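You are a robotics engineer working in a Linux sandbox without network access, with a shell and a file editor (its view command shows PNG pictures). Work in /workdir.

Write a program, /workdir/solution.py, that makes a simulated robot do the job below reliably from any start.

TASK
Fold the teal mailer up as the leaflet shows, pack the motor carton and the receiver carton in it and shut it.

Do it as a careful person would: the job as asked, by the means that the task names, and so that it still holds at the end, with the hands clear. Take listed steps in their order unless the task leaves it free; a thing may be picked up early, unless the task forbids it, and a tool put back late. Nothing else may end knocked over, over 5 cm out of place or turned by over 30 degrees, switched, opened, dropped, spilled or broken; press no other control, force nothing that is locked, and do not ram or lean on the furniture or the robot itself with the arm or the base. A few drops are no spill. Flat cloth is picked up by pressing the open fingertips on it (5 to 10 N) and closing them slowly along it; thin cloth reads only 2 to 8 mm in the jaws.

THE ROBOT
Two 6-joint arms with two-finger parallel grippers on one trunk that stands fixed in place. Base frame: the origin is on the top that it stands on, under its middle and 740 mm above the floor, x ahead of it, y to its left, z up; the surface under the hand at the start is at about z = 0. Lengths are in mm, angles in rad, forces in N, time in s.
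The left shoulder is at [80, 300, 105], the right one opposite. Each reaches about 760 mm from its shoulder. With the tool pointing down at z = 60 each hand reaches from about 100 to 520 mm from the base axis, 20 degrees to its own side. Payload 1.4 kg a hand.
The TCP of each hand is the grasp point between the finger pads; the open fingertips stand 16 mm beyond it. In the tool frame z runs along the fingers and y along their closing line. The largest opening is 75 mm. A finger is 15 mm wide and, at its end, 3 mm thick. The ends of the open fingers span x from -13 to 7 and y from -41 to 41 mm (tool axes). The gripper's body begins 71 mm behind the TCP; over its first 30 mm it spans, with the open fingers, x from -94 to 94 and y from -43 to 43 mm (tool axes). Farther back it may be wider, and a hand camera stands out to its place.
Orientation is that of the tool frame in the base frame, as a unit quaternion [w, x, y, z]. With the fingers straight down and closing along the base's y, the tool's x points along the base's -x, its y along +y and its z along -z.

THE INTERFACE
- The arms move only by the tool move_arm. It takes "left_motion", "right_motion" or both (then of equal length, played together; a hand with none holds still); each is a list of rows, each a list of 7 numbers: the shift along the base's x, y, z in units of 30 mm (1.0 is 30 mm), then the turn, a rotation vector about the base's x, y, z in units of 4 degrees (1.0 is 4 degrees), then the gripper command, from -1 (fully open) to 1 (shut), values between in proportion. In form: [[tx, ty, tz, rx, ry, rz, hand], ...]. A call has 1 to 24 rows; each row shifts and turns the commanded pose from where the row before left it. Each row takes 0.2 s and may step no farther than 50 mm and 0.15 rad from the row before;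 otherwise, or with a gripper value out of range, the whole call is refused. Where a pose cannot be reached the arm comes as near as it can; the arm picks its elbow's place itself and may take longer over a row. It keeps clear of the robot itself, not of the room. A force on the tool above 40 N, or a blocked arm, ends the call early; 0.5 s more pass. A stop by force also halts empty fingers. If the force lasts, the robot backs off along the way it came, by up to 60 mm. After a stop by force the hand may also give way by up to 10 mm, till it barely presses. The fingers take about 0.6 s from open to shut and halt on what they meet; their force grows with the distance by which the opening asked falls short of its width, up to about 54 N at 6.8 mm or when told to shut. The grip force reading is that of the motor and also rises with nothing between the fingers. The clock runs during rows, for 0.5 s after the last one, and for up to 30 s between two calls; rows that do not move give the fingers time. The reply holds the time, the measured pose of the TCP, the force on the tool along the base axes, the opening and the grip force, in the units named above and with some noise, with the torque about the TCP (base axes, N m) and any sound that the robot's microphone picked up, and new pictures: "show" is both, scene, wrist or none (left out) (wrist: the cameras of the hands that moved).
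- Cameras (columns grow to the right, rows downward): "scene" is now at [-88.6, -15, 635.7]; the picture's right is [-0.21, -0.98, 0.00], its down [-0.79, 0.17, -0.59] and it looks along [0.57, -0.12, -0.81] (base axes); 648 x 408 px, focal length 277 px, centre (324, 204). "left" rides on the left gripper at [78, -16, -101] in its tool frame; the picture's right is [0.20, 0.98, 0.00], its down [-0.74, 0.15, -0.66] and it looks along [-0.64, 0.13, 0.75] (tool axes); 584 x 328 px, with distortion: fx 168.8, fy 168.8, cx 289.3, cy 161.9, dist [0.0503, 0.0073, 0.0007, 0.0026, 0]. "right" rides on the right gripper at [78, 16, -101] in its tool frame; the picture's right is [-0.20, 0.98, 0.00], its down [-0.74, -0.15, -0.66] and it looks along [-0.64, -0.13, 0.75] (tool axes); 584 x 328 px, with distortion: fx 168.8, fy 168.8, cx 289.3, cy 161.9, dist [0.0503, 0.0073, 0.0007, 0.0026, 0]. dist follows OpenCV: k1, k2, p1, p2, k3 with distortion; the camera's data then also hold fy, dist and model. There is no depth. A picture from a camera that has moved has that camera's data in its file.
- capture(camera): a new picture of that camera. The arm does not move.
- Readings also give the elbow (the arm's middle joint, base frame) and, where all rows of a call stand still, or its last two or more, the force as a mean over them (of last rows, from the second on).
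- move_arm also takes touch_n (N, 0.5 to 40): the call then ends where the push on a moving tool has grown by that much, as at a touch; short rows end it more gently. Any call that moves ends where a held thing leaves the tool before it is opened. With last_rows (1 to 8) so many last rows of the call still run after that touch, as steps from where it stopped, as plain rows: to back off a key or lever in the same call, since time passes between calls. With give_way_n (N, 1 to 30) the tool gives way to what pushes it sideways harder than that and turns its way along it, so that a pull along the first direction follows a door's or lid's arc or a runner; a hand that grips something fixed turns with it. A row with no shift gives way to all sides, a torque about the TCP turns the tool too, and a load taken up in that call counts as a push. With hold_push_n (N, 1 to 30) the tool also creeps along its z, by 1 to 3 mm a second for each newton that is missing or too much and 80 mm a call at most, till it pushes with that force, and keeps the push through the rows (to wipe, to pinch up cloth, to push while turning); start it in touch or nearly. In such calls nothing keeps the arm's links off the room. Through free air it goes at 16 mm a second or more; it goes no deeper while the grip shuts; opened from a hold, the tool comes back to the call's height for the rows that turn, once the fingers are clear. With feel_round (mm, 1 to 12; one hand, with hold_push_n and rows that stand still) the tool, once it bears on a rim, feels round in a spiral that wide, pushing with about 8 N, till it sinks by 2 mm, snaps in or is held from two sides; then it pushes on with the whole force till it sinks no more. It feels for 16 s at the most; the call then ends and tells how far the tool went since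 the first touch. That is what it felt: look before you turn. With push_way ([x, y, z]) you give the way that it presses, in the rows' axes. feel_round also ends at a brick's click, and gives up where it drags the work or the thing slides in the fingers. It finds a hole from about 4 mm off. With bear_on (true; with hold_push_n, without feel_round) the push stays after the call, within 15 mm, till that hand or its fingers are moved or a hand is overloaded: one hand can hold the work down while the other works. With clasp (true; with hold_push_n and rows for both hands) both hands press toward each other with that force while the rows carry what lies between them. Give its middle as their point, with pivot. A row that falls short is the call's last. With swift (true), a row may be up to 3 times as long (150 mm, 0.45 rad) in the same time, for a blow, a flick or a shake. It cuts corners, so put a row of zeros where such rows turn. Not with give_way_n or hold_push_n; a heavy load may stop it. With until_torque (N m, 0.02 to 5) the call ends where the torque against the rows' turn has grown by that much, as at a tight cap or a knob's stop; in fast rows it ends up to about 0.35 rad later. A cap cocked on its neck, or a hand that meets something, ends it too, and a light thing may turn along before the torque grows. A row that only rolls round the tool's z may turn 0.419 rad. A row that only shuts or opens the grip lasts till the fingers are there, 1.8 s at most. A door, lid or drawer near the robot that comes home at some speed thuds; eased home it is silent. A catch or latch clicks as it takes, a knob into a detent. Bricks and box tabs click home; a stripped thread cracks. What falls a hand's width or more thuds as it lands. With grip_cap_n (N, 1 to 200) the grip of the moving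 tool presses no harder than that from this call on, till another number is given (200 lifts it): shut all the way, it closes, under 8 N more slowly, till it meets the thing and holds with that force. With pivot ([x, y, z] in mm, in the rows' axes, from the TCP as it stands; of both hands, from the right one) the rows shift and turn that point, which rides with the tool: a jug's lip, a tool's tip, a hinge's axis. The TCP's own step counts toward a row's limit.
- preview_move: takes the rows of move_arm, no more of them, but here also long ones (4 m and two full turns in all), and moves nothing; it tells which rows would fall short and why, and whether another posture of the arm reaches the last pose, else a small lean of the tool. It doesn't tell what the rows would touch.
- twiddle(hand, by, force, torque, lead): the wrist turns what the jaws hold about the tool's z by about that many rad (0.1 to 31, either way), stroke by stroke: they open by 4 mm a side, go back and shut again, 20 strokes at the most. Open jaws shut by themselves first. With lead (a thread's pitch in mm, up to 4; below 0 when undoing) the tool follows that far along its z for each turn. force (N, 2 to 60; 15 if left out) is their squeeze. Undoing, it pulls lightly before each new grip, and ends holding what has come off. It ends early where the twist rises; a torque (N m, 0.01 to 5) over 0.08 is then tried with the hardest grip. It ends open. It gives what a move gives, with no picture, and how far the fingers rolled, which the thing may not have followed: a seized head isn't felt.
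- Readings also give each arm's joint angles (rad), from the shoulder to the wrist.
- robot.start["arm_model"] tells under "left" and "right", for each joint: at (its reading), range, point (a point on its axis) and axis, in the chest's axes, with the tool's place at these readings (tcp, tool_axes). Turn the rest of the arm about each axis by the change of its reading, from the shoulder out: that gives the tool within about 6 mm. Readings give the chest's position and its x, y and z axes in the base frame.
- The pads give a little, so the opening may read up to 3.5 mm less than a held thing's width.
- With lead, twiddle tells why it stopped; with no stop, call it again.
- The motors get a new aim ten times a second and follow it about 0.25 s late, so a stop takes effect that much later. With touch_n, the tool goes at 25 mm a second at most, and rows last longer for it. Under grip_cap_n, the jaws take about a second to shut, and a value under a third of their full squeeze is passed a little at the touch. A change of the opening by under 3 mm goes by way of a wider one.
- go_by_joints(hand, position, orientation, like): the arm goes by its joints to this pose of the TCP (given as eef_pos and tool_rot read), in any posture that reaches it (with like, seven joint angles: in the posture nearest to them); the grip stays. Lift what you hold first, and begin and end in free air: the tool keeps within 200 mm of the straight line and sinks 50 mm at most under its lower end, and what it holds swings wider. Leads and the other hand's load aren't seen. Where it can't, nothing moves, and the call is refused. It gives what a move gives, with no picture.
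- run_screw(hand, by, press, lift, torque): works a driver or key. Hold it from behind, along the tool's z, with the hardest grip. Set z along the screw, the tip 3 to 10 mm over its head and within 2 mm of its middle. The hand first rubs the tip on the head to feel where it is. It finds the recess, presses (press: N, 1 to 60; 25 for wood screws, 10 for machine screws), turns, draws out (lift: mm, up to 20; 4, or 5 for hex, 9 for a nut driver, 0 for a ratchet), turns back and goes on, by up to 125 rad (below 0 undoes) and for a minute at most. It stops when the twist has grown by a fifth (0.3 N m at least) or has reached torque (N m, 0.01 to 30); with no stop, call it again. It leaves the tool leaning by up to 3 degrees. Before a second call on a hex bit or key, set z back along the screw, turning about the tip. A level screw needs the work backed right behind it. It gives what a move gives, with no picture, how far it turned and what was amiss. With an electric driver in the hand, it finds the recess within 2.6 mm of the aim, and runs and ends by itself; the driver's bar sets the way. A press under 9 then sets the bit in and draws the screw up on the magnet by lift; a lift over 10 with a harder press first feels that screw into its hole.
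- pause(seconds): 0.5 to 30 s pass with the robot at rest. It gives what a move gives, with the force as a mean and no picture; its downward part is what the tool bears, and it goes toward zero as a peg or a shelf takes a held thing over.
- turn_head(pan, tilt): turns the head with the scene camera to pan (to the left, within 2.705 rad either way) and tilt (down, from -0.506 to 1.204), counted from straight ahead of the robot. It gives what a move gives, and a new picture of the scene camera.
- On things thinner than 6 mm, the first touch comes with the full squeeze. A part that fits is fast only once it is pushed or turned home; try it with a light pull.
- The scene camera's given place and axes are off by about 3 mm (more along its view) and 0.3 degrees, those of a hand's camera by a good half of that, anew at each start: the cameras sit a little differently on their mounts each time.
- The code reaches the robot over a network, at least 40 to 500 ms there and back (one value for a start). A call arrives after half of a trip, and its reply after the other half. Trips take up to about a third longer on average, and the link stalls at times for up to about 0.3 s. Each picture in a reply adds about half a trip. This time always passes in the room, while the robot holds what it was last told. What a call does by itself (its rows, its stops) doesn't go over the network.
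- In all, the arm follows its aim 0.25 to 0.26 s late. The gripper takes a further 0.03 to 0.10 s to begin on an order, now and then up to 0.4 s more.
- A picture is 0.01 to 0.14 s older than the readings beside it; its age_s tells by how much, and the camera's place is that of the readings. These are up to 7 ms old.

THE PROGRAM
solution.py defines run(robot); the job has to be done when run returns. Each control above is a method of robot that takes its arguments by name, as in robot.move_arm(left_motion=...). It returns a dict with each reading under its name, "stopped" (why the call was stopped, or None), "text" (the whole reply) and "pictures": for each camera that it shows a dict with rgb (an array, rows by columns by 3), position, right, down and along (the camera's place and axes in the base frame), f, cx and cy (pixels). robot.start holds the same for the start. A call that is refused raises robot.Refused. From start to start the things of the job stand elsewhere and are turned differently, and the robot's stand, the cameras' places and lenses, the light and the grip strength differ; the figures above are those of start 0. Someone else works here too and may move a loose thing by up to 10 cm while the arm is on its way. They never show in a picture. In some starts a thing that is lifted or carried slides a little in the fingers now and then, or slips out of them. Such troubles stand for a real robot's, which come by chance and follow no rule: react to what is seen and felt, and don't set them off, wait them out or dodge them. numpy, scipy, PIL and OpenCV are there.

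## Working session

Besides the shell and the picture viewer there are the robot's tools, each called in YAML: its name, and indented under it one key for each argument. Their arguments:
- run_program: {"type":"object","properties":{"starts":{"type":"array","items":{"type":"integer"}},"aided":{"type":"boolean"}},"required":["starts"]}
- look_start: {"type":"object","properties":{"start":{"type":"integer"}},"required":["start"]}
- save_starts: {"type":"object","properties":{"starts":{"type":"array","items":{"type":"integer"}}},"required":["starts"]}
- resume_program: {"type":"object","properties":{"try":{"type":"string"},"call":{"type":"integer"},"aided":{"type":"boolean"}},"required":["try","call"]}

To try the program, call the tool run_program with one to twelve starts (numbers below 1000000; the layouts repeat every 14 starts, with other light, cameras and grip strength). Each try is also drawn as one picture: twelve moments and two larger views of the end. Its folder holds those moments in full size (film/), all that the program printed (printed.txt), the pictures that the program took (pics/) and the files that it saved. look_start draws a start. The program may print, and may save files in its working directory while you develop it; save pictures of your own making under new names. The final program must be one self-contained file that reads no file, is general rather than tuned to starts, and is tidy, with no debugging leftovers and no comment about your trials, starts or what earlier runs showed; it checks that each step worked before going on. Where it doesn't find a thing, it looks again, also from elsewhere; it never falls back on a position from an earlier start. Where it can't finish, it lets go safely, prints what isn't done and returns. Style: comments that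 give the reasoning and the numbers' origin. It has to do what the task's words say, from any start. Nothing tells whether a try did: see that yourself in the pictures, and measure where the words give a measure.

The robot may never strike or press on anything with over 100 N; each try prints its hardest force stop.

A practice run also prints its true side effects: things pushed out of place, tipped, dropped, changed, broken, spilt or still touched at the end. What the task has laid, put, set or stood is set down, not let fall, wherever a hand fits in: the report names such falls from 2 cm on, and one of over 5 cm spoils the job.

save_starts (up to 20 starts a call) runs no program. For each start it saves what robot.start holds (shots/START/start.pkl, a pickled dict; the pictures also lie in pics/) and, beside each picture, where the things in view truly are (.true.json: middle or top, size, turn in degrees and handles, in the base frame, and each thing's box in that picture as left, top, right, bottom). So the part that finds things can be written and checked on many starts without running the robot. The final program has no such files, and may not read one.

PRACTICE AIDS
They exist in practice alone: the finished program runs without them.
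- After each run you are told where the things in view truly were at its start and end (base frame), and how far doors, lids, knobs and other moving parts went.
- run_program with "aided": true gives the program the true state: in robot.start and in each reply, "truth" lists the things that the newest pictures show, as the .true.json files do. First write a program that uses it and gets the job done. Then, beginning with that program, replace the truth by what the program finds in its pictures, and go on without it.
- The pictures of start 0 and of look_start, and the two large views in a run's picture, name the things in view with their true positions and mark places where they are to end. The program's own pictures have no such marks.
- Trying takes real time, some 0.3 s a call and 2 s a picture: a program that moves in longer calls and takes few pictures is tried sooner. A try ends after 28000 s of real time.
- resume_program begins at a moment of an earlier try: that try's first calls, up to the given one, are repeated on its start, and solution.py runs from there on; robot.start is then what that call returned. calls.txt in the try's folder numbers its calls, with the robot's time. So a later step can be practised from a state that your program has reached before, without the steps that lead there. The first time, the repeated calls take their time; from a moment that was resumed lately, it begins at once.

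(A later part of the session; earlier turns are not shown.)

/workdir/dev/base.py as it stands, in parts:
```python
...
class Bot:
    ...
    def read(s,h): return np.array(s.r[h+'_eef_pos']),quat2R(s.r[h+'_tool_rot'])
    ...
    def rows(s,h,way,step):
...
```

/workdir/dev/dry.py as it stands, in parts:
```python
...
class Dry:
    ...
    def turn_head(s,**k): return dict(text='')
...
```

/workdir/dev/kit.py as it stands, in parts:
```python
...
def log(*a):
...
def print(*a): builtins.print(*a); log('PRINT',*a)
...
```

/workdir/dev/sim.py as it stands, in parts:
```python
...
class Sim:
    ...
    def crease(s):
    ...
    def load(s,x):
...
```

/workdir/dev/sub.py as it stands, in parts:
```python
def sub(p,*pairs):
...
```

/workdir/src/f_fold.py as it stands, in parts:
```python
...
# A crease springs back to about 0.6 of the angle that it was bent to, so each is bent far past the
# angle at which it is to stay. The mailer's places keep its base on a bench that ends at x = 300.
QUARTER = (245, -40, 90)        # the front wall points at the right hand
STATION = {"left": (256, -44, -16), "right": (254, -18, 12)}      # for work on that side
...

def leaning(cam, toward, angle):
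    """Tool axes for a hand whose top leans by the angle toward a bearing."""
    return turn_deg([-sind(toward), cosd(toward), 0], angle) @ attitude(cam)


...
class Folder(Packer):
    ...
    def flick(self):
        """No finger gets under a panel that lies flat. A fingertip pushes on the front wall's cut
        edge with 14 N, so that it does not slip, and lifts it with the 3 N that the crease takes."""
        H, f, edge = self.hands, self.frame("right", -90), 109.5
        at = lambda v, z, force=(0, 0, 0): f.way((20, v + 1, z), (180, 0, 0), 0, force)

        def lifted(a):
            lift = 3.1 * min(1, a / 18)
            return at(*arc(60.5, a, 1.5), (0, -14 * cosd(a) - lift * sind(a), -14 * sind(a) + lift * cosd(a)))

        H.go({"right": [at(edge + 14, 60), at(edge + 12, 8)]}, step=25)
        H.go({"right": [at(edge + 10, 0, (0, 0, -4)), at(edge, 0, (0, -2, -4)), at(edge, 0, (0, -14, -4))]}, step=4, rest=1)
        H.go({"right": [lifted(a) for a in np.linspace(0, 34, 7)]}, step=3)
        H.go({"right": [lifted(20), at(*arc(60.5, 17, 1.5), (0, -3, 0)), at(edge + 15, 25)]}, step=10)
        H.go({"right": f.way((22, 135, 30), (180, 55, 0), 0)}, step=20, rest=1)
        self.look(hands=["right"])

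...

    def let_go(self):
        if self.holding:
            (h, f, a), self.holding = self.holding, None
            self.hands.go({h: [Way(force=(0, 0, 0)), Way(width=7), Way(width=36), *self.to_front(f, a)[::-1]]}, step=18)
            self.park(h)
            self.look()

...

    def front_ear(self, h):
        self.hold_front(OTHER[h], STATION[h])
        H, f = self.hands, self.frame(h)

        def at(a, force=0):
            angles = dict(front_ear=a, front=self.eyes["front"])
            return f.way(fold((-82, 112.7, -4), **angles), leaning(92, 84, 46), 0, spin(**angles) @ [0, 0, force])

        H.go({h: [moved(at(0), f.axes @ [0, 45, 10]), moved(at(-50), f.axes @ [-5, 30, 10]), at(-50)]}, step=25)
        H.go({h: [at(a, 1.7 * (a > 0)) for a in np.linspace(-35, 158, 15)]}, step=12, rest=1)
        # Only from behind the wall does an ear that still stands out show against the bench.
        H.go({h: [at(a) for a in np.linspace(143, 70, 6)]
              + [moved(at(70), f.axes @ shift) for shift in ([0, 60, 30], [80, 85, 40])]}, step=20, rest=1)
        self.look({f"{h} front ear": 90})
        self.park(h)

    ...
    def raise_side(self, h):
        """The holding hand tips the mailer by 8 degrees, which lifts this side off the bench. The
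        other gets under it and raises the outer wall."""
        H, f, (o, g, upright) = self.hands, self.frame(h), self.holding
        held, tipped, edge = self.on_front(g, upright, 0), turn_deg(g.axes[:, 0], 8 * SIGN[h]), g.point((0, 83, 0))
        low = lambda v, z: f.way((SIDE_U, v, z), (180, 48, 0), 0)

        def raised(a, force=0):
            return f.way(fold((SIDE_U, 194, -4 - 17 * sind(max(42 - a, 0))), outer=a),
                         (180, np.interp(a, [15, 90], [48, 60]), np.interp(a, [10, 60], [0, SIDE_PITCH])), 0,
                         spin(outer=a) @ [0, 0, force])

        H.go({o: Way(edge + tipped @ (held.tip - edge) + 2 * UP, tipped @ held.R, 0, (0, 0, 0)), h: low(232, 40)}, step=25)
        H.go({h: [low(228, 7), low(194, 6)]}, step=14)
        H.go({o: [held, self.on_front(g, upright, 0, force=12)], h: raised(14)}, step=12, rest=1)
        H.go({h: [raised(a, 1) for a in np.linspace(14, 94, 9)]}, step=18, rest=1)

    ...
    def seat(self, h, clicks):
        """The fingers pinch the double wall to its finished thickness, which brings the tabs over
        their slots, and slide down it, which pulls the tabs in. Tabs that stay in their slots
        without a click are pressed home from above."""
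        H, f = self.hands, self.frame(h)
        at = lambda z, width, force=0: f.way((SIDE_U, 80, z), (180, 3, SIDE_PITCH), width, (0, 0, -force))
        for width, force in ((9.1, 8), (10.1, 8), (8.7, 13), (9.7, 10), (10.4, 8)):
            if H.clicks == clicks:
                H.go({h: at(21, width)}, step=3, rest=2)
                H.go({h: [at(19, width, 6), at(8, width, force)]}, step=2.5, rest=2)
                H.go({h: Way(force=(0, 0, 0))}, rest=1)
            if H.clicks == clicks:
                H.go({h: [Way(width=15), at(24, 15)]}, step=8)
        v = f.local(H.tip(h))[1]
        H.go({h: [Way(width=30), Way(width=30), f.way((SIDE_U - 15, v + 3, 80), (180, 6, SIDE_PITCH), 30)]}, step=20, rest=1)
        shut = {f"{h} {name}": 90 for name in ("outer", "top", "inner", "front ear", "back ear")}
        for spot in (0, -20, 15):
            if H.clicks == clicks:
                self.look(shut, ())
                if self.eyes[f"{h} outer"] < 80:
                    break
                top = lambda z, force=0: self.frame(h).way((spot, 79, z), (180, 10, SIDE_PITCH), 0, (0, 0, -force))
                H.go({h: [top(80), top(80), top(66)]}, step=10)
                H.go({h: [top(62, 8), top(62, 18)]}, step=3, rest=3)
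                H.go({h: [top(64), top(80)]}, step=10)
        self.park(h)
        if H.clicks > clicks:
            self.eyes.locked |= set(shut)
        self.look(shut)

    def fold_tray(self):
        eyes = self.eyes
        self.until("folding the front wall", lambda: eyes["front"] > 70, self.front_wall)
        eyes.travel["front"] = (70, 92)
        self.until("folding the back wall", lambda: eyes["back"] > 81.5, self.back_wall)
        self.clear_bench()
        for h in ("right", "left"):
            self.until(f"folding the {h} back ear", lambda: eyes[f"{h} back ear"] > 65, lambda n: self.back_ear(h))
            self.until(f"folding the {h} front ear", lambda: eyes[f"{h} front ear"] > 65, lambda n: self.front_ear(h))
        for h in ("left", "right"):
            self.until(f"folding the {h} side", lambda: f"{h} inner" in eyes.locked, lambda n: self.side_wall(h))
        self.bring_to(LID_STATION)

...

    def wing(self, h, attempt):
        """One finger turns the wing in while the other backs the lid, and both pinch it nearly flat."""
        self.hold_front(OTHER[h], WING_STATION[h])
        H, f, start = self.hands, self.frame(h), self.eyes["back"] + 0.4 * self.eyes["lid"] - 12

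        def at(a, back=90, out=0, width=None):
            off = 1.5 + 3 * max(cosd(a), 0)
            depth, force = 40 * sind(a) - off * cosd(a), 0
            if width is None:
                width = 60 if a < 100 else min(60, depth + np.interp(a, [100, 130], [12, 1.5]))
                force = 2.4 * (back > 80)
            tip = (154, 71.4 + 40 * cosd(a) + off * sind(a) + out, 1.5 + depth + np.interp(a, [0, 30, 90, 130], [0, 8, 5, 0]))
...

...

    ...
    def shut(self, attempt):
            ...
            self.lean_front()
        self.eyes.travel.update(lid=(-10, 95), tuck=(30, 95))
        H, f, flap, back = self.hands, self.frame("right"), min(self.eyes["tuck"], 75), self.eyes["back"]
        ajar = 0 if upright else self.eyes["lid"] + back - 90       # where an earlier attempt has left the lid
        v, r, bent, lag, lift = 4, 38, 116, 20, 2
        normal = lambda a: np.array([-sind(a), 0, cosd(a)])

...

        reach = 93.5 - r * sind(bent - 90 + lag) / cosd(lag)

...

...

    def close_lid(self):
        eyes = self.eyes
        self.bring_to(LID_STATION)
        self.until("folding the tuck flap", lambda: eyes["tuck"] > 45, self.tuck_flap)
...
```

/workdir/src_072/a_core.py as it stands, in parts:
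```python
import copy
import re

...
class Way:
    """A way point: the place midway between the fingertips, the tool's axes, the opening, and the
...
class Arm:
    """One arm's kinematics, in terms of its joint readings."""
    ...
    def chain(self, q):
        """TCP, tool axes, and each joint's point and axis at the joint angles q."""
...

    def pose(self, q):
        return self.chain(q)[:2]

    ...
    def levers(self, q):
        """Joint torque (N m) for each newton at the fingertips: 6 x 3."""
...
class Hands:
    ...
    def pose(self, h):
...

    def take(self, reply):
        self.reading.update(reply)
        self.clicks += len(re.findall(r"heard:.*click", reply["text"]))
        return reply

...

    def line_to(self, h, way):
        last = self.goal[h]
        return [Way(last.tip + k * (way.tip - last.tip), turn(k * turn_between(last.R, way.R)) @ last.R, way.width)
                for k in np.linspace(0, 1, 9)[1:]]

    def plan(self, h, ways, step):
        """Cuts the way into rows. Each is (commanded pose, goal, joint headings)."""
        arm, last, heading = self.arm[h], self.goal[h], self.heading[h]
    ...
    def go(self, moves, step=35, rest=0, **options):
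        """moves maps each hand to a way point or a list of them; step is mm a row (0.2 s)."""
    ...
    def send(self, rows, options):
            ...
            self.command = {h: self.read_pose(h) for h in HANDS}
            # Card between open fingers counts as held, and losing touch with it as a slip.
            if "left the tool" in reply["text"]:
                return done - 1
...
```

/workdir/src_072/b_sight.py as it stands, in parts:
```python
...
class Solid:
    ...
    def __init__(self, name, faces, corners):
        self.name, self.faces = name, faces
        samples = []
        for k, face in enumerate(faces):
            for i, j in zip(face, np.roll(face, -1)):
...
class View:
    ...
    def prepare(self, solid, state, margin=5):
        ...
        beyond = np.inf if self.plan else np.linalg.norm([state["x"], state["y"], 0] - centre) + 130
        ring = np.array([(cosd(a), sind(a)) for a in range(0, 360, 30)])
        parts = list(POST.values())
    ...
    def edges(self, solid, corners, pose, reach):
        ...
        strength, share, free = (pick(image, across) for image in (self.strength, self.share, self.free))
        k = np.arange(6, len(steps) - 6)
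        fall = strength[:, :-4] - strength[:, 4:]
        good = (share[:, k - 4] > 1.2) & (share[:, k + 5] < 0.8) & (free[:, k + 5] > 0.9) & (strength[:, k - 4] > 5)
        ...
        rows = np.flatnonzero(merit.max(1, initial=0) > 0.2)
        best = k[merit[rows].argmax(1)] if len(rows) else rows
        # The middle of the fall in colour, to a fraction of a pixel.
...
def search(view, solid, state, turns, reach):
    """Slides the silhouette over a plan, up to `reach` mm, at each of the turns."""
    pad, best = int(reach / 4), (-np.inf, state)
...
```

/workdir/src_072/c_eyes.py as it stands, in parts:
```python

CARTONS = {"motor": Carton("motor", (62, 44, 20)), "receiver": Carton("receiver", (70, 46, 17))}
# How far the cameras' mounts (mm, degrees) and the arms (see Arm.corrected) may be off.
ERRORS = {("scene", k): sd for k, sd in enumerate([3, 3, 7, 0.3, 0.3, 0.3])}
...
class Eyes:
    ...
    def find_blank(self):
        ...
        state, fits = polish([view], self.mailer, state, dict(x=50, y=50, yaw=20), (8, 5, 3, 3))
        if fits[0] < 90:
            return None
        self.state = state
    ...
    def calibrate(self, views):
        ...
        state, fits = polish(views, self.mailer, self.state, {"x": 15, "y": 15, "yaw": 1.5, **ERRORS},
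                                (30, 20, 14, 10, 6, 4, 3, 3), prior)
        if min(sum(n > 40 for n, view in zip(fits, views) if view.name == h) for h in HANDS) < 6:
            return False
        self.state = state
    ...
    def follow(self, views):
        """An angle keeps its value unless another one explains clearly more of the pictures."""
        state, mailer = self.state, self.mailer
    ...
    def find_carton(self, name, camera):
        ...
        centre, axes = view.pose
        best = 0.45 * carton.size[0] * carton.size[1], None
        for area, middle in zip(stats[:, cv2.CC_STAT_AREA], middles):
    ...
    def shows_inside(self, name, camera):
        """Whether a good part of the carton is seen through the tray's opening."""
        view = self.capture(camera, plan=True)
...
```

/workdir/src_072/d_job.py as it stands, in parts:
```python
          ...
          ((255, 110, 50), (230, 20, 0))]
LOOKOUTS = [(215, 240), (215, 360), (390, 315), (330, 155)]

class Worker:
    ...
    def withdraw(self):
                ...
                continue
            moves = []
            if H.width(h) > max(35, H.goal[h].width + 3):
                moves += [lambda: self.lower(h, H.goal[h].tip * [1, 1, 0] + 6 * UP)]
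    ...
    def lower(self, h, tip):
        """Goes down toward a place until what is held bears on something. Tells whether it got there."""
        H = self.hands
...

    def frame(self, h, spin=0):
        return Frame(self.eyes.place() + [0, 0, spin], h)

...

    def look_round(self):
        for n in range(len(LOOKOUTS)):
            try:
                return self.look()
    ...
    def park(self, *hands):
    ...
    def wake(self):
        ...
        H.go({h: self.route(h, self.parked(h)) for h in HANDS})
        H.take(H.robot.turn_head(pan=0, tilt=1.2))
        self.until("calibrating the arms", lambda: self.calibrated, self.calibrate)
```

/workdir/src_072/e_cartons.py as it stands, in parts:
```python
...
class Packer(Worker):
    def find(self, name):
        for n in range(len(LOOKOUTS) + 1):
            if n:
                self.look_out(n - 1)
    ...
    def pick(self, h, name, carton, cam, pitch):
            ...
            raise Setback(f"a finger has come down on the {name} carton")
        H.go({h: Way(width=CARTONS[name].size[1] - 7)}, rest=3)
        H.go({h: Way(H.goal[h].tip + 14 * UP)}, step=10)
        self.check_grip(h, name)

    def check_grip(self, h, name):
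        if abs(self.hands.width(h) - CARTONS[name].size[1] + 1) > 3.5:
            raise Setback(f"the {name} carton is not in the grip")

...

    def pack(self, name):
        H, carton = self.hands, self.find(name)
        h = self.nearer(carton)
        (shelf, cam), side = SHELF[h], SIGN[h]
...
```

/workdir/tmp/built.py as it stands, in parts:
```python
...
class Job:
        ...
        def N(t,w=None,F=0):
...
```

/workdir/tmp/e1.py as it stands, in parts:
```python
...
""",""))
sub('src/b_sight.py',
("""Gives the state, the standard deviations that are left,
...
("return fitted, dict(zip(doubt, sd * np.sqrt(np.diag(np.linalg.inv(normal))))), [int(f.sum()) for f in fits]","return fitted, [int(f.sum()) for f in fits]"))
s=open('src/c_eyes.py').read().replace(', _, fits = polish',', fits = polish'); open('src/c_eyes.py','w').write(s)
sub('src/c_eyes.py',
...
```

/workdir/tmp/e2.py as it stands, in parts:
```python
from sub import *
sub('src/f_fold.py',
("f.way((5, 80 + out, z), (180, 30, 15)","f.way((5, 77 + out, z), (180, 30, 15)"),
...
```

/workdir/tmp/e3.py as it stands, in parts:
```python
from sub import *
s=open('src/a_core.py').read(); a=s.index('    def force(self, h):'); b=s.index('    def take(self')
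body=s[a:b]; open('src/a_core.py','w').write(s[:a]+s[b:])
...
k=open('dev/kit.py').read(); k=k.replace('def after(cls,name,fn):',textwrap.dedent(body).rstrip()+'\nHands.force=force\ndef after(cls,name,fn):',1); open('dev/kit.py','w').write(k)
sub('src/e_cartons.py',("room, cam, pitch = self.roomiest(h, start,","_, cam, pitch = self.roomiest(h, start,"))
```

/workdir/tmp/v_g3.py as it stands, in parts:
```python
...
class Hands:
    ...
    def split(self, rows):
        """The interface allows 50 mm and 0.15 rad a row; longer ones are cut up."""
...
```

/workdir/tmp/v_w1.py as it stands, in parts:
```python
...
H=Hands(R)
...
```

```bash
cd /workdir && cp -r src src_079 && PYTHONPATH=dev python3 - <<'E'
from sub import *
sub('src/a_core.py',
('import copy\n','''"""Folds the teal mailer as its leaflet shows, packs both cartons in it and shuts it.

The order is the leaflet's: front and back walls, ears, outer walls, inner walls into their slots;
then the cartons; then tuck flap, wings and lid. Three things shape the program:

- The joints are soft and their readings are off by degrees, while the card is 3 mm thick. So the
  arms are first calibrated on pictures of the flat blank, and every command allows for the give.
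- A crease springs back and the mailer weighs next to nothing. So each panel is bent far past its
  final angle while a second finger or the other hand takes the reaction.
- A model of the blank with all its creases is fitted to the pictures after every step. A step
  counts as done only when the pictures (or the click of the tabs) say so; otherwise it is repeated.

Lengths are in mm, forces in N and angles in degrees, except where rad is stated. Sizes of things
are measured in rectified pictures, and the creases' moments by the force that bends them. Hand
postures are chosen with the arm model, for the most room to the joints' limits and the robot.
"""
import copy
'''),
('''def leaning''','''def leaning''') if 0 else ('''    def pose(self, q):
        return self.chain(q)[:2]''','''    def pose(self, q):
        return self.chain(q)[:2]'''),
('''        """Cuts the way into rows. Each is (commanded pose, goal, joint headings)."""''',
 '''        """Cuts the way into rows of at most `step` mm, 0.115 rad and 4 N. Each row is (commanded
        pose, goal, joint headings)."""'''),
('''    def take(self, reply):
''','''    def take(self, reply):
        """Keeps a reply's readings and counts the clicks that it reports."""
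'''),
('''    def line_to(self, h, way):
''','''    def line_to(self, h, way):
        """Way points on the straight line to `way`."""
'''),
('''            # Card between open fingers counts as held, and losing touch with it as a slip.
''','''            # Card between open fingers counts as held, and losing touch with it as a slip, so the
            # rows go on. Whether a carton is still there is told by the opening.
'''),
)
sub('src/b_sight.py',
('''        self.name, self.faces = name, faces
        samples = []
''','''        self.name, self.faces = name, faces
        samples = []        # a point every 5 mm along each edge
'''),
('''        best = k[merit[rows]''','''        best = k[merit[rows]'''),
('''        k = np.arange(6, len(steps) - 6)
''','''        # An edge has the colour 2 pixels inside it, and 2.5 outside neither the colour nor the robot.
        k = np.arange(6, len(steps) - 6)
'''),
('''    """Slides the silhouette over a plan, up to `reach` mm, at each of the turns."""''',
 '''    """Slides the silhouette over a plan's votes (4 mm each), up to `reach` mm, at each of the turns."""'''),
('''        ring = np.array(''','''        # Each part of the robot is masked by the hull of the circles that its spheres show as.
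        ring = np.array('''),
)
sub('src/c_eyes.py',
('''CARTONS = {"motor"''','''# The cartons' sizes: length, width, height.
CARTONS = {"motor"'''),
('''# How far the cameras' mounts (mm, degrees) and the arms (see Arm.corrected) may be off.''',
 '''# How far the cameras' mounts (mm, degrees) and the arms (see Arm.corrected) may be off: standard
# deviations after the robot's description, with most of the hand's error put down to the wrist.'''),
('''        if fits[0] < 90:
''','''        if fits[0] < 90:        # 450 mm of outline, about a third of the whole
'''),
('''                                (30, 20, 14, 10, 6, 4, 3, 3), prior)
''','''                             (30, 20, 14, 10, 6, 4, 3, 3), prior)
        # Six postures with 200 mm of outline each are enough to tell an arm's offsets apart.
'''),
('''        """An angle keeps its value unless another one explains clearly more of the pictures."""''',
 '''        """Searches first as far as someone may have moved the mailer, then finely. An angle keeps
        its value unless another one explains clearly more (200 mm2 a picture) of what is seen."""'''),
('''        best = 0.45 * carton''','''        # A carton's top covers some 750 pixels of the plan; about half of it has to be in sight.
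        best = 0.45 * carton'''),
('''        """Whether a good part of the carton is seen through the tray's opening."""''',
 '''        """Whether a fifth of the carton or more is seen through the tray's opening."""'''),
)
sub('src/d_job.py',
('''LOOKOUTS = [''','''# Fingertip places, mirrored for the right hand, from which a lost thing is looked for.
LOOKOUTS = ['''),
('''            moves = []
''','''            # Each move is tried even if the one before has been stopped: open, back out along the
            # fingers, rise over the walls, go to the hand's own side, park.
            moves = []
'''),
('''    def frame(self, h, spin=0):
''','''    def frame(self, h, spin=0):
'''),
('''    def look_round(self):
''','''    def look_round(self):
        """Looks for the mailer, from other postures if need be."""
'''),
('''        """Goes down toward a place until what is held bears on something. Tells whether it got there."""''',
 '''        """Goes down toward a place until what is held bears on something, which shows as the hand
        staying 6 mm behind. Tells whether it got there."""'''),
('''        H.take(H.robot.turn_head(pan=0, tilt=1.2))
''','''        H.take(H.robot.turn_head(pan=0, tilt=1.2))      # as far down as it goes: the whole bench is in view
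'''),
)
sub('src/e_cartons.py',
('''    def find(self, name):
''','''    def find(self, name):
        """Looks for a carton; if it is hidden, again with the arms elsewhere and with a hand's camera."""
'''),
('''        H.go({h: Way(width=CARTONS[name].size[1] - 7)}, rest=3)
''','''        H.go({h: Way(width=CARTONS[name].size[1] - 7)}, rest=3)      # 7 mm short gives the full squeeze
'''),
('''    def check_grip(self, h, name):
''','''    def check_grip(self, h, name):
        """The pads give by about a millimetre; a carton that is askew or gone reads very differently."""
'''),
('''    def pack(self, name):
''','''    def pack(self, name):
        """Packs a carton that lies on its shelf. One that does not is first put there."""
'''),
)
sub('src/f_fold.py',
('''# angle at which it is to stay. The mailer's places keep its base on a bench that ends at x = 300.
''','''# angle at which it is to stay. That takes 100 to 200 N mm, from which the forces below follow with
# their levers. The mailer's places keep its base on a bench that ends at x = 300, and are turned so
# that the working hand stays within its joints' limits.
'''),
('''        held, tipped, edge''','''        held, tipped, edge'''),
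('''    def wing(self, h, attempt):
        """One finger turns the wing in while the other backs the lid, and both pinch it nearly flat."""''',
 '''    def wing(self, h, attempt):
        """One finger turns the wing in while the other backs the lid, and both pinch it nearly flat.
        It then stays at just over 90 degrees; under 85 it would land on the side wall."""'''),
('''        """The fingers pinch the double wall to its finished thickness, which brings the tabs over
        their slots, and slide down it, which pulls the tabs in. Tabs that stay in their slots
        without a click are pressed home from above."""''',
 '''        """The fingers pinch the double wall to its finished thickness of 10 mm, which brings the
        tabs over their slots, and slide down it, which pulls the tabs in. The slots leave about a
        millimetre of play, so several openings are tried. Tabs that stay in their slots without a
        click are pressed home from above."""'''),
('''    def front_ear(self, h):
''','''    def front_ear(self, h):
        """One sweep of the fingertip from the side, which takes the ear nearly flat onto the wall."""
'''),
('''    def let_go(self):
''','''    def let_go(self):
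        """Ends the hold on the front wall, if there is one, and sees where the mailer has stayed."""
'''),
('''    def fold_tray(self):
        eyes = self.eyes
''','''    def fold_tray(self):
        """Steps 2 to 5 of the leaflet. The limits are the angles from which the next step can go on."""
        eyes = self.eyes
'''),
('''    def close_lid(self):
''','''    def close_lid(self):
        """Steps 6 and 7 of the leaflet. The lid stays down only if its flap is inside the front wall."""
'''),
('''        v, r, bent, lag, lift = 4, 38, 116, 20, 2
''','''        # The finger lies r from the flap's crease. The flap's edge clears the front wall if it is
        # bent by 98 degrees or more, and the soft wrist loses about 10 of `bent`. The hand lags
        # behind the lid so that its body clears the flap.
        v, r, bent, lag, lift = 4, 38, 116, 20, 2
'''),
('''        reach = 93.5 - r''','''        # How far from the lid's hinge the rear finger lies when the front one leaves the flap.
        reach = 93.5 - r'''),
('''        self.eyes.travel.update(lid=(-10, 95), tuck=(30, 95))
''','''        self.eyes.travel.update(lid=(-10, 95), tuck=(30, 95))
'''),
('''        H, f, edge = self.hands, self.frame("right", -90), 109.5
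''','''        H, f, edge = self.hands, self.frame("right", -90), 109.5
'''),
)
E
cat src/[a-g]_*.py > solution.py; python3 -m py_compile solution.py; python3 -m pyflakes solution.py 2>/dev/null; awk 'length>125' solution.py | wc -l; grep -n -i "start \|trial\|run[s ]\|earlier\|debug\|todo" solution.py | grep '#\|"""' ; dev/v.sh dry.py 6 | tail -1 | cut -c1-200
```

```text
17
414:    """A thing with flat faces of one colour. Faces run anticlockwise as seen from outside."""
1615:        ajar = 0 if upright else self.eyes["lid"] + back - 90       # where an earlier attempt has left the lid
folding the right back ear: the front wall is not in the grip
Traceback (most recent call last):
  File "/workdir/dev/../tmp/v_dry.py", line 1810, in <module>
    for f in (J.wake,J.clear_bench,J.fold_tray,J.pack_all,J.close_lid): f()
                                                                        ~^^
  File "/workdir/dev/../tmp/v_dry.py", line 1516, in fold_tray
    self.until(f"folding the {h} back ear", lambda: eyes[f"{h} back ear"] > 65, lambda n: self.back_ear(h))
    ~~~~~~~~~~^^^^^^^^^^^^^^^^^^^^^^^^^^^^^^^^^^^^^^^^^^^^^^^^^^^^^^^^^^^^^^^^^^^^^^^^^^^^^^^^^^^^^^^^^^^^^
  File "/workdir/dev/../tmp/v_dry.py", line 886, in until
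    raise GiveUp(what)
GiveUp: folding the right back ear
```

```bash
cd /workdir && python3 - <<'E'
import glob,pickle,re,collections
C=collections.Counter()
for d in sorted(glob.glob('/workdir/runs/07[023]_*')):
    L=open(d+'/log.txt').read().split('\n'); st=''
    for i,l in enumerate(L):
        if l.startswith('=='): st=' '.join(l.split()[5:])
        m=re.match(r'#(\d+) t\d+ carry',l)
        if m:
            r=pickle.load(open(f'{d}/look{int(m[1]):03d}.pkl','rb'))['r']; h='left' if 'right' in r['pictures'] else 'right'
            if r[h+'_width']<2: C[st,any('come along' in x for x in L[i+1:i+3])]+=1
print(C)
E
grep -n "width" dev/dry.py dev/fake.py | head -8
```

```text
Counter({('folding the right wing', True): 19})
dev/dry.py:9:        Q={h:H.joints(h) for h in HANDS}; P={h:H.command[h] for h in HANDS}; W={h:H.width(h) for h in HANDS}
dev/dry.py:37:            r.update({h+'_eef_pos':P[h][0],h+'_tool_rot':[w,x,y,z],h+'_joint angles':q,h+'_width':W[h]})
```

run_program:
  starts: [2000,2001,2002,2003,2004,2005,2006,2007,2008,2009,2010,2011]

```text
start 2000: the program ran to its end; ended at 709 s after 359 calls; force stops 0; side effects: none; picture: runs/080_start2000/film.png
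truly, at the start (base frame, mm): teal mailer middle [149.0, -77.0, 2.0], turned 98.0 degrees; motor carton middle [210.0, -409.0, 10.0], turned -162.0 degrees; teal mailer inside top [145.0, -77.0, 3.0], turned 98.0 degrees; receiver carton middle [193.0, 229.0, 9.0], turned 131.0 degrees; new propeller middle [192.0, -635.0, 17.0], turned 90.0 degrees; propeller block middle [192.0, -635.0, 9.0], turned 90.0 degrees; scrap tray middle [52.0, -620.0, 11.0], turned 90.0 degrees; teal mailer left inner wall middle [173.0, -256.0, 2.0], turned to -0.0 degrees (shut 90.0, open 0.0); teal mailer left wall top middle [168.0, -224.0, 2.0], turned to -0.0 degrees (shut 90.0, open 0.0); wire guard middle [87.0, -850.0, 93.0], turned 90.0 degrees; teal mailer right front ear middle [213.0, 34.0, 2.0], turned to -0.0 degrees (shut 90.0, open 0.0); teal mailer right inner wall middle [125.0, 102.0, 2.0], turned to -0.0 degrees (shut 90.0, open 0.0); teal mailer left outer wall middle [164.0, -190.0, 2.0], turned to -0.0 degrees (shut 90.0, open 0.0); teal mailer right wall top middle [130.0, 70.0, 2.0], turned to -0.0 degrees (shut 90.0, open 0.0); teal mailer left back ear middle [85.0, -188.0, 2.0], turned to 0.0 degrees (shut 90.0, open 0.0); teal mailer right outer wall middle [134.0, 36.0, 2.0], turned to -0.0 degrees (shut 90.0, open 0.0)
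truly, at the end (base frame, mm): teal mailer left wall top middle [261.0, 63.0, 63.0], turned to 81.5 degrees (shut 90.0, open 0.0); teal mailer right wall top middle [232.0, -95.0, 63.0], turned to 82.7 degrees (shut 90.0, open 0.0); teal mailer left outer wall middle [261.0, 66.0, 32.0], turned to 89.6 degrees (shut 90.0, open 0.0); teal mailer right outer wall middle [232.0, -99.0, 32.0], turned to 89.6 degrees (shut 90.0, open 0.0); teal mailer left inner wall middle [260.0, 59.0, 34.0], turned to 97.8 degrees (shut 90.0, open 0.0); teal mailer right inner wall middle [233.0, -92.0, 34.0], turned to 96.6 degrees (shut 90.0, open 0.0); teal mailer front wall middle [198.0, -8.0, 32.0], turned to 89.2 degrees (shut 90.0, open 0.0); teal mailer lid middle [247.0, -16.0, 60.0], turned to 91.8 degrees (shut 90.0, open 0.0); teal mailer back wall middle [294.0, -25.0, 32.0], turned to 91.0 degrees (shut 90.0, open 0.0); new propeller middle [192.0, -635.0, 17.0], turned 90.0 degrees; propeller block middle [192.0, -635.0, 9.0], turned 90.0 degrees; scrap tray middle [52.0, -620.0, 11.0], turned 90.0 degrees
truly, parts that move: teal mailer left inner wall turns from 90 (shut) to 0 (open) degrees: -0 at the start, -0 to 109.4 on the way, 97.8 at the end; teal mailer left wall top turns from 90 (shut) to 0 (open) degrees: -0 at the start, -0 to 98.6 on the way, 81.5 at the end; teal mailer right front ear turns from 90 (shut) to 0 (open) degrees: -0 at the start, -19.3 to 163.4 on the way, 89.4 at the end; teal mailer right inner wall turns from 90 (shut) to 0 (open) degrees: -0 at the start, -0 to 109.6 on the way, 96.6 at the end; teal mailer left outer wall turns from 90 (shut) to 0 (open) degrees: -0 at the start, -0.1 to 90.4 on the way, 89.6 at the end; teal mailer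 right wall top turns from 90 (shut) to 0 (open) degrees: -0 at the start, -0 to 98.7 on the way, 82.7 at the end; teal mailer left back ear turns from 90 (shut) to 0 (open) degrees: 0 at the start, -39.4 to 171.6 on the way, 89.4 at the end; teal mailer right outer wall turns from 90 (shut) to 0 (open) degrees: -0 at the start, -0.2 to 90.5 on the way, 89.6 at the end
The mailer is folded, packed and shut.

start 2001: the program ran to its end; ended at 825 s after 405 calls; force stops 1, the hardest at 40 N; side effects: none; picture: runs/080_start2001/film.png
truly, at the start (base frame, mm): teal mailer middle [195.0, -122.0, 2.0], turned 102.0 degrees; motor carton middle [192.0, -415.0, 10.0], turned 43.0 degrees; teal mailer inside top [191.0, -123.0, 3.0], turned 102.0 degrees; receiver carton middle [89.0, 165.0, 9.0], turned 155.0 degrees; new propeller middle [242.0, -585.0, 17.0], turned 90.0 degrees; propeller block middle [242.0, -585.0, 9.0], turned 90.0 degrees; scrap tray middle [102.0, -570.0, 11.0], turned 90.0 degrees; wire guard middle [137.0, -800.0, 93.0], turned 90.0 degrees; cracked propeller middle [137.0, -800.0, 67.0], turned 90.0 degrees; teal mailer left inner wall middle [232.0, -299.0, 2.0], turned to -0.0 degrees (shut 90.0, open 0.0); teal mailer right front ear middle [250.0, -7.0, 2.0], turned to -0.0 degrees (shut 90.0, open 0.0); teal mailer right inner wall middle [157.0, 55.0, 2.0], turned to -0.0 degrees (shut 90.0, open 0.0); testbed leaflet middle [-137.0, -800.0, 133.0], turned 90.0 degrees; teal mailer left wall top middle [225.0, -267.0, 2.0], turned to -0.0 degrees (shut 90.0, open 0.0); teal mailer right wall top middle [164.0, 23.0, 2.0], turned to -0.0 degrees (shut 90.0, open 0.0); teal mailer right outer wall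 middle [171.0, -10.0, 2.0], turned to -0.0 degrees (shut 90.0, open 0.0)
truly, at the end (base frame, mm): teal mailer right wall top middle [232.0, -95.0, 63.0], turned to 83.7 degrees (shut 90.0, open 0.0); teal mailer left wall top middle [264.0, 62.0, 63.0], turned to 83.0 degrees (shut 90.0, open 0.0); teal mailer right outer wall middle [232.0, -98.0, 32.0], turned to 89.6 degrees (shut 90.0, open 0.0); teal mailer left outer wall middle [264.0, 65.0, 32.0], turned to 89.6 degrees (shut 90.0, open 0.0); teal mailer right inner wall middle [233.0, -91.0, 34.0], turned to 95.6 degrees (shut 90.0, open 0.0); teal mailer left inner wall middle [263.0, 59.0, 34.0], turned to 96.2 degrees (shut 90.0, open 0.0); teal mailer front wall middle [200.0, -7.0, 32.0], turned to 89.0 degrees (shut 90.0, open 0.0); teal mailer lid middle [249.0, -17.0, 60.0], turned to 91.8 degrees (shut 90.0, open 0.0); new propeller middle [242.0, -585.0, 17.0], turned 90.0 degrees; propeller block middle [242.0, -585.0, 9.0], turned 90.0 degrees; scrap tray middle [102.0, -570.0, 11.0], turned 90.0 degrees; mailer leaflet middle [-197.0, -144.0, 133.0], turned 88.0 degrees
truly, parts that move: teal mailer left inner wall turns from 90 (shut) to 0 (open) degrees: -0 at the start, -0 to 108.8 on the way, 96.2 at the end; teal mailer right front ear turns from 90 (shut) to 0 (open) degrees: -0 at the start, -19.2 to 159.3 on the way, 89.4 at the end; teal mailer right inner wall turns from 90 (shut) to 0 (open) degrees: -0 at the start, -0 to 109.5 on the way, 95.6 at the end; teal mailer left wall top turns from 90 (shut) to 0 (open) degrees: -0 at the start, -0 to 97.4 on the way, 83 at the end; teal mailer right wall top turns from 90 (shut) to 0 (open) degrees: -0 at the start, -0 to 98.4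 on the way, 83.7 at the end; teal mailer right outer wall turns from 90 (shut) to 0 (open) degrees: -0 at the start, -1.4 to 90.4 on the way, 89.6 at the end; teal mailer left outer wall turns from 90 (shut) to 0 (open) degrees: -0 at the start, -0.1 to 90.4 on the way, 89.6 at the end; teal mailer left back ear turns from 90 (shut) to 0 (open) degrees: 0 at the start, -30 to 171.9 on the way, 89.4 at the end
folding the right side: stopped in row 4 (right hand): the force on the tool passed its limit at 40 N (the readings are from after the stop); the commanded pose is now the measured one
The mailer is folded, packed and shut.

start 2002: the program ran to its end; ended at 791 s after 429 calls; force stops 0; side effects: none; picture: runs/080_start2002/film.png
truly, at the start (base frame, mm): teal mailer middle [169.0, -106.0, 2.0], turned 96.0 degrees; motor carton middle [164.0, -414.0, 10.0], turned 34.0 degrees; teal mailer inside top [165.0, -106.0, 3.0], turned 96.0 degrees; receiver carton middle [247.0, 138.0, 9.0], turned -79.0 degrees; new propeller middle [242.0, -585.0, 17.0], turned 90.0 degrees; propeller block middle [242.0, -585.0, 9.0], turned 90.0 degrees; scrap tray middle [102.0, -570.0, 11.0], turned 90.0 degrees; wire guard middle [137.0, -800.0, 93.0], turned 90.0 degrees; cracked propeller middle [137.0, -800.0, 67.0], turned 90.0 degrees; teal mailer right inner wall middle [150.0, 74.0, 2.0], turned to -0.0 degrees (shut 90.0, open 0.0); teal mailer right front ear middle [236.0, 3.0, 2.0], turned to -0.0 degrees (shut 90.0, open 0.0); teal mailer left inner wall middle [187.0, -286.0, 2.0], turned to -0.0 degrees (shut 90.0, open 0.0); teal mailer right wall top middle [153.0, 41.0, 2.0], turned to -0.0 degrees (shut 90.0, open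 0.0); testbed leaflet middle [-137.0, -800.0, 133.0], turned 90.0 degrees; teal mailer left wall top middle [184.0, -253.0, 2.0], turned to -0.0 degrees (shut 90.0, open 0.0); teal mailer right outer wall middle [157.0, 7.0, 2.0], turned to -0.0 degrees (shut 90.0, open 0.0)
truly, at the end (base frame, mm): teal mailer left wall top middle [259.0, 65.0, 63.0], turned to 84.8 degrees (shut 90.0, open 0.0); teal mailer right wall top middle [232.0, -93.0, 63.0], turned to 78.8 degrees (shut 90.0, open 0.0); teal mailer left outer wall middle [260.0, 69.0, 32.0], turned to 89.6 degrees (shut 90.0, open 0.0); teal mailer left inner wall middle [259.0, 62.0, 33.0], turned to 94.5 degrees (shut 90.0, open 0.0); teal mailer right outer wall middle [231.0, -96.0, 32.0], turned to 89.6 degrees (shut 90.0, open 0.0); teal mailer right inner wall middle [232.0, -89.0, 34.0], turned to 100.4 degrees (shut 90.0, open 0.0); teal mailer lid middle [246.0, -14.0, 60.0], turned to 91.9 degrees (shut 90.0, open 0.0); teal mailer front wall middle [197.0, -5.0, 32.0], turned to 88.7 degrees (shut 90.0, open 0.0); teal mailer tuck flap middle [200.0, -6.0, 31.0], turned to 87.6 degrees (shut 90.0, open 0.0); teal mailer back wall middle [293.0, -22.0, 32.0], turned to 90.9 degrees (shut 90.0, open 0.0); new propeller middle [242.0, -585.0, 17.0], turned 90.0 degrees; propeller block middle [242.0, -585.0, 9.0], turned 90.0 degrees; scrap tray middle [102.0, -570.0, 11.0], turned 90.0 degrees; mailer leaflet middle [-182.0, -207.0, 133.0], turned 95.0 degrees
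truly, parts that move: teal mailer right inner wall turns from 90 (shut) to 0 (open) degrees: -0 at the start, -0 to 110.1 on the way, 100.4 at the end; teal mailer right front ear turns from 90 (shut) to 0 (open) degrees: -0 at the start, -18.4 to 161 on the way, 89.4 at the end; teal mailer left inner wall turns from 90 (shut) to 0 (open) degrees: -0 at the start, -0 to 102.7 on the way, 94.5 at the end; teal mailer right wall top turns from 90 (shut) to 0 (open) degrees: -0 at the start, -0 to 99.6 on the way, 78.8 at the end; teal mailer left wall top turns from 90 (shut) to 0 (open) degrees: -0 at the start, -0 to 92.7 on the way, 84.8 at the end; teal mailer right outer wall turns from 90 (shut) to 0 (open) degrees: -0 at the start, -0.9 to 90.5 on the way, 89.6 at the end; teal mailer left outer wall turns from 90 (shut) to 0 (open) degrees: -0 at the start, -0.1 to 90.5 on the way, 89.6 at the end; teal mailer left front ear turns from 90 (shut) to 0 (open) degrees: -0 at the start, -18.4 to 162.4 on the way, 89.4 at the end
folding the right side: a pose was out of reach
The mailer is folded, packed and shut.

start 2003: the program ran to its end; ended at 704 s after 361 calls; force stops 0; side effects: none; picture: runs/080_start2003/film.png
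truly, at the start (base frame, mm): teal mailer middle [231.0, -61.0, 2.0], turned 87.0 degrees; motor carton middle [257.0, -393.0, 10.0], turned 126.0 degrees; teal mailer inside top [227.0, -60.0, 3.0], turned 87.0 degrees; receiver carton middle [197.0, 214.0, 9.0], turned -83.0 degrees; new propeller middle [242.0, -585.0, 17.0], turned 90.0 degrees; propeller block middle [242.0, -585.0, 9.0], turned 90.0 degrees; scrap tray middle [102.0, -570.0, 11.0], turned 90.0 degrees; teal mailer right inner wall middle [239.0, 120.0, 2.0], turned to -0.0 degrees (shut 90.0, open 0.0); teal mailer right wall top middle [238.0, 87.0, 2.0], turned to -0.0 degrees (shut 90.0, open 0.0); teal mailer right front ear middle [313.0, 37.0, 2.0], turned to -0.0 degrees (shut 90.0, open 0.0); teal mailer left inner wall middle [223.0, -241.0, 2.0], turned to -0.0 degrees (shut 90.0, open 0.0); wire guard middle [137.0, -800.0, 93.0], turned 90.0 degrees; cracked propeller middle [137.0, -800.0, 67.0], turned 90.0 degrees; teal mailer right outer wall middle [236.0, 53.0, 2.0], turned to -0.0 degrees (shut 90.0, open 0.0); teal mailer left wall top middle [224.0, -208.0, 2.0], turned to -0.0 degrees (shut 90.0, open 0.0); teal mailer left outer wall middle [226.0, -175.0, 2.0], turned to -0.0 degrees (shut 90.0, open 0.0)
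truly, at the end (base frame, mm): teal mailer left wall top middle [264.0, 65.0, 63.0], turned to 81.5 degrees (shut 90.0, open 0.0); teal mailer right wall top middle [238.0, -93.0, 63.0], turned to 82.9 degrees (shut 90.0, open 0.0); teal mailer left outer wall middle [264.0, 68.0, 32.0], turned to 89.6 degrees (shut 90.0, open 0.0); teal mailer left inner wall middle [263.0, 61.0, 34.0], turned to 97.7 degrees (shut 90.0, open 0.0); teal mailer right outer wall middle [237.0, -97.0, 32.0], turned to 89.6 degrees (shut 90.0, open 0.0); teal mailer right inner wall middle [238.0, -90.0, 34.0], turned to 96.3 degrees (shut 90.0, open 0.0); teal mailer front wall middle [202.0, -6.0, 32.0], turned to 89.2 degrees (shut 90.0, open 0.0); teal mailer tuck flap middle [205.0, -7.0, 31.0], turned to 87.3 degrees (shut 90.0, open 0.0); teal mailer lid middle [252.0, -14.0, 60.0], turned to 92.1 degrees (shut 90.0, open 0.0); new propeller middle [242.0, -585.0, 17.0], turned 90.0 degrees; propeller block middle [242.0, -585.0, 9.0], turned 90.0 degrees; scrap tray middle [102.0, -570.0, 11.0], turned 90.0 degrees; mailer leaflet middle [-189.0, 23.0, 133.0], turned 95.0 degrees
truly, parts that move: teal mailer right inner wall turns from 90 (shut) to 0 (open) degrees: -0 at the start, -0 to 109.7 on the way, 96.3 at the end; teal mailer right wall top turns from 90 (shut) to 0 (open) degrees: -0 at the start, -0 to 98.4 on the way, 82.9 at the end; teal mailer right front ear turns from 90 (shut) to 0 (open) degrees: -0 at the start, -20.9 to 159.9 on the way, 89.4 at the end; teal mailer left inner wall turns from 90 (shut) to 0 (open) degrees: -0 at the start, -0 to 109.3 on the way, 97.7 at the end; teal mailer right outer wall turns from 90 (shut) to 0 (open) degrees: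 -0 at the start, -1.3 to 90.4 on the way, 89.6 at the end; teal mailer left wall top turns from 90 (shut) to 0 (open) degrees: -0 at the start, -0 to 98.6 on the way, 81.5 at the end; teal mailer left outer wall turns from 90 (shut) to 0 (open) degrees: -0 at the start, -0.1 to 90.4 on the way, 89.6 at the end; teal mailer left back ear turns from 90 (shut) to 0 (open) degrees: 0 at the start, -36.1 to 171.8 on the way, 89.4 at the end
The mailer is folded, packed and shut.

start 2004: the program ran to its end; ended at 720 s after 372 calls; force stops 0; side effects: none; picture: runs/080_start2004/film.png
truly, at the start (base frame, mm): teal mailer middle [168.0, -101.0, 2.0], turned 112.0 degrees; motor carton middle [224.0, -439.0, 10.0], turned -119.0 degrees; teal mailer inside top [164.0, -103.0, 3.0], turned 112.0 degrees; receiver carton middle [6.0, 126.0, 9.0], turned -68.0 degrees; new propeller middle [192.0, -635.0, 17.0], turned 90.0 degrees; propeller block middle [192.0, -635.0, 9.0], turned 90.0 degrees; scrap tray middle [52.0, -620.0, 11.0], turned 90.0 degrees; wire guard middle [87.0, -850.0, 93.0], turned 90.0 degrees; cracked propeller middle [87.0, -850.0, 67.0], turned 90.0 degrees; teal mailer right front ear middle [201.0, 22.0, 2.0], turned to -0.0 degrees (shut 90.0, open 0.0); teal mailer left inner wall middle [237.0, -268.0, 2.0], turned to -0.0 degrees (shut 90.0, open 0.0); teal mailer right inner wall middle [99.0, 66.0, 2.0], turned to -0.0 degrees (shut 90.0, open 0.0); teal mailer right wall top middle [112.0, 36.0, 2.0], turned to -0.0 degrees (shut 90.0, open 0.0); teal mailer front wall middle [241.0, -71.0, 2.0], turned to 0.0 degrees (shut 90.0, open 0.0); teal mailer right outer wall middle [124.0, 4.0, 2.0], turned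 to -0.0 degrees (shut 90.0, open 0.0); teal mailer left wall top middle [224.0, -238.0, 2.0], turned to -0.0 degrees (shut 90.0, open 0.0)
truly, at the end (base frame, mm): teal mailer right wall top middle [239.0, -94.0, 63.0], turned to 82.5 degrees (shut 90.0, open 0.0); teal mailer left wall top middle [266.0, 64.0, 63.0], turned to 82.1 degrees (shut 90.0, open 0.0); teal mailer right outer wall middle [239.0, -97.0, 32.0], turned to 89.6 degrees (shut 90.0, open 0.0); teal mailer left outer wall middle [266.0, 67.0, 32.0], turned to 89.6 degrees (shut 90.0, open 0.0); teal mailer right inner wall middle [240.0, -90.0, 34.0], turned to 96.8 degrees (shut 90.0, open 0.0); teal mailer left inner wall middle [265.0, 60.0, 34.0], turned to 97.2 degrees (shut 90.0, open 0.0); teal mailer front wall middle [203.0, -7.0, 32.0], turned to 88.5 degrees (shut 90.0, open 0.0); teal mailer tuck flap middle [207.0, -7.0, 31.0], turned to 87.4 degrees (shut 90.0, open 0.0); teal mailer lid middle [253.0, -15.0, 60.0], turned to 92.1 degrees (shut 90.0, open 0.0); new propeller middle [192.0, -635.0, 17.0], turned 90.0 degrees; propeller block middle [192.0, -635.0, 9.0], turned 90.0 degrees; scrap tray middle [52.0, -620.0, 11.0], turned 90.0 degrees; mailer leaflet middle [-225.0, -169.0, 133.0], turned 103.0 degrees
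truly, parts that move: teal mailer right front ear turns from 90 (shut) to 0 (open) degrees: -0 at the start, -22.6 to 165.6 on the way, 89.4 at the end; teal mailer left inner wall turns from 90 (shut) to 0 (open) degrees: -0 at the start, -0 to 100.3 on the way, 97.2 at the end; teal mailer right inner wall turns from 90 (shut) to 0 (open) degrees: -0 at the start, -0 to 109.3 on the way, 96.8 at the end; teal mailer right wall top turns from 90 (shut) to 0 (open) degrees: -0 at the start, -0 to 99.1 on the way, 82.5 at the end; teal mailer front wall turns from 90 (shut) to 0 (open) degrees: 0 at the start, 0 to 145.1 on the way, 88.5 at the end; teal mailer right outer wall turns from 90 (shut) to 0 (open) degrees: -0 at the start, -0.3 to 90.4 on the way, 89.6 at the end; teal mailer left wall top turns from 90 (shut) to 0 (open) degrees: -0 at the start, -0 to 99.1 on the way, 82.1 at the end; teal mailer left outer wall turns from 90 (shut) to 0 (open) degrees: -0 at the start, -0.1 to 90.4 on the way, 89.6 at the end
The mailer is folded, packed and shut.

start 2005: the program ran to its end; ended at 796 s after 357 calls; force stops 0; side effects: none; picture: runs/080_start2005/film.png
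truly, at the start (base frame, mm): teal mailer middle [175.0, -112.0, 2.0], turned 53.0 degrees; motor carton middle [293.0, -361.0, 10.0], turned -180.0 degrees; teal mailer inside top [172.0, -110.0, 3.0], turned 53.0 degrees; receiver carton middle [257.0, 241.0, 9.0], turned -106.0 degrees; teal mailer front wall middle [238.0, -159.0, 2.0], turned to 0.0 degrees (shut 90.0, open 0.0); teal mailer left front ear middle [177.0, -240.0, 2.0], turned to -0.0 degrees (shut 90.0, open 0.0); teal mailer right front ear middle [298.0, -77.0, 2.0], turned to -0.0 degrees (shut 90.0, open 0.0); teal mailer right inner wall middle [282.0, 33.0, 2.0], turned to -0.0 degrees (shut 90.0, open 0.0); teal mailer left outer wall middle [107.0, -204.0, 2.0], turned to -0.0 degrees (shut 90.0, open 0.0); teal mailer right outer wall middle [243.0, -20.0, 2.0], turned to -0.0 degrees (shut 90.0, open 0.0); teal mailer right wall top middle [263.0, 7.0, 2.0], turned to -0.0 degrees (shut 90.0, open 0.0); teal mailer left wall top middle [87.0, -231.0, 2.0], turned to -0.0 degrees (shut 90.0, open 0.0); new propeller middle [242.0, -585.0, 17.0], turned 90.0 degrees; propeller block middle [242.0, -585.0, 9.0], turned 90.0 degrees; teal mailer left inner wall middle [67.0, -257.0, 2.0], turned to -0.0 degrees (shut 90.0, open 0.0); teal mailer right back ear middle [172.0, 16.0, 2.0], turned to 0.0 degrees (shut 90.0, open 0.0)
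truly, at the end (base frame, mm): teal mailer left wall top middle [261.0, 62.0, 63.0], turned to 84.2 degrees (shut 90.0, open 0.0); teal mailer right wall top middle [233.0, -96.0, 63.0], turned to 83.3 degrees (shut 90.0, open 0.0); teal mailer left front ear middle [233.0, 67.0, 31.0], turned to 89.4 degrees (shut 90.0, open 0.0); teal mailer left outer wall middle [262.0, 66.0, 32.0], turned to 89.6 degrees (shut 90.0, open 0.0); teal mailer right outer wall middle [232.0, -99.0, 32.0], turned to 89.6 degrees (shut 90.0, open 0.0); teal mailer left inner wall middle [260.0, 59.0, 34.0], turned to 95.1 degrees (shut 90.0, open 0.0); teal mailer right inner wall middle [234.0, -92.0, 34.0], turned to 96.0 degrees (shut 90.0, open 0.0); teal mailer front wall middle [198.0, -8.0, 32.0], turned to 87.8 degrees (shut 90.0, open 0.0); teal mailer lid middle [248.0, -17.0, 60.0], turned to 92.2 degrees (shut 90.0, open 0.0); teal mailer tuck flap middle [202.0, -9.0, 31.0], turned to 87.3 degrees (shut 90.0, open 0.0); new propeller middle [242.0, -585.0, 17.0], turned 90.0 degrees; propeller block middle [242.0, -585.0, 9.0], turned 90.0 degrees; scrap tray middle [102.0, -570.0, 11.0], turned 90.0 degrees
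truly, parts that move: teal mailer front wall turns from 90 (shut) to 0 (open) degrees: 0 at the start, 0 to 145 on the way, 87.8 at the end; teal mailer left front ear turns from 90 (shut) to 0 (open) degrees: -0 at the start, -22.2 to 162.9 on the way, 89.4 at the end; teal mailer right front ear turns from 90 (shut) to 0 (open) degrees: -0 at the start, -22.2 to 163.6 on the way, 89.4 at the end; teal mailer right inner wall turns from 90 (shut) to 0 (open) degrees: -0 at the start, -0 to 109 on the way, 96 at the end; teal mailer left outer wall turns from 90 (shut) to 0 (open) degrees: -0 at the start, -0.1 to 90.4 on the way, 89.6 at the end; teal mailer right outer wall turns from 90 (shut) to 0 (open) degrees: -0 at the start, -0 to 90.4 on the way, 89.6 at the end; teal mailer right wall top turns from 90 (shut) to 0 (open) degrees: -0 at the start, -0 to 99 on the way, 83.3 at the end; teal mailer left wall top turns from 90 (shut) to 0 (open) degrees: -0 at the start, -0 to 98.9 on the way, 84.2 at the end
The mailer is folded, packed and shut.

start 2006: the program ran to its end; ended at 799 s after 384 calls; force stops 0; side effects: none; picture: runs/080_start2006/film.png
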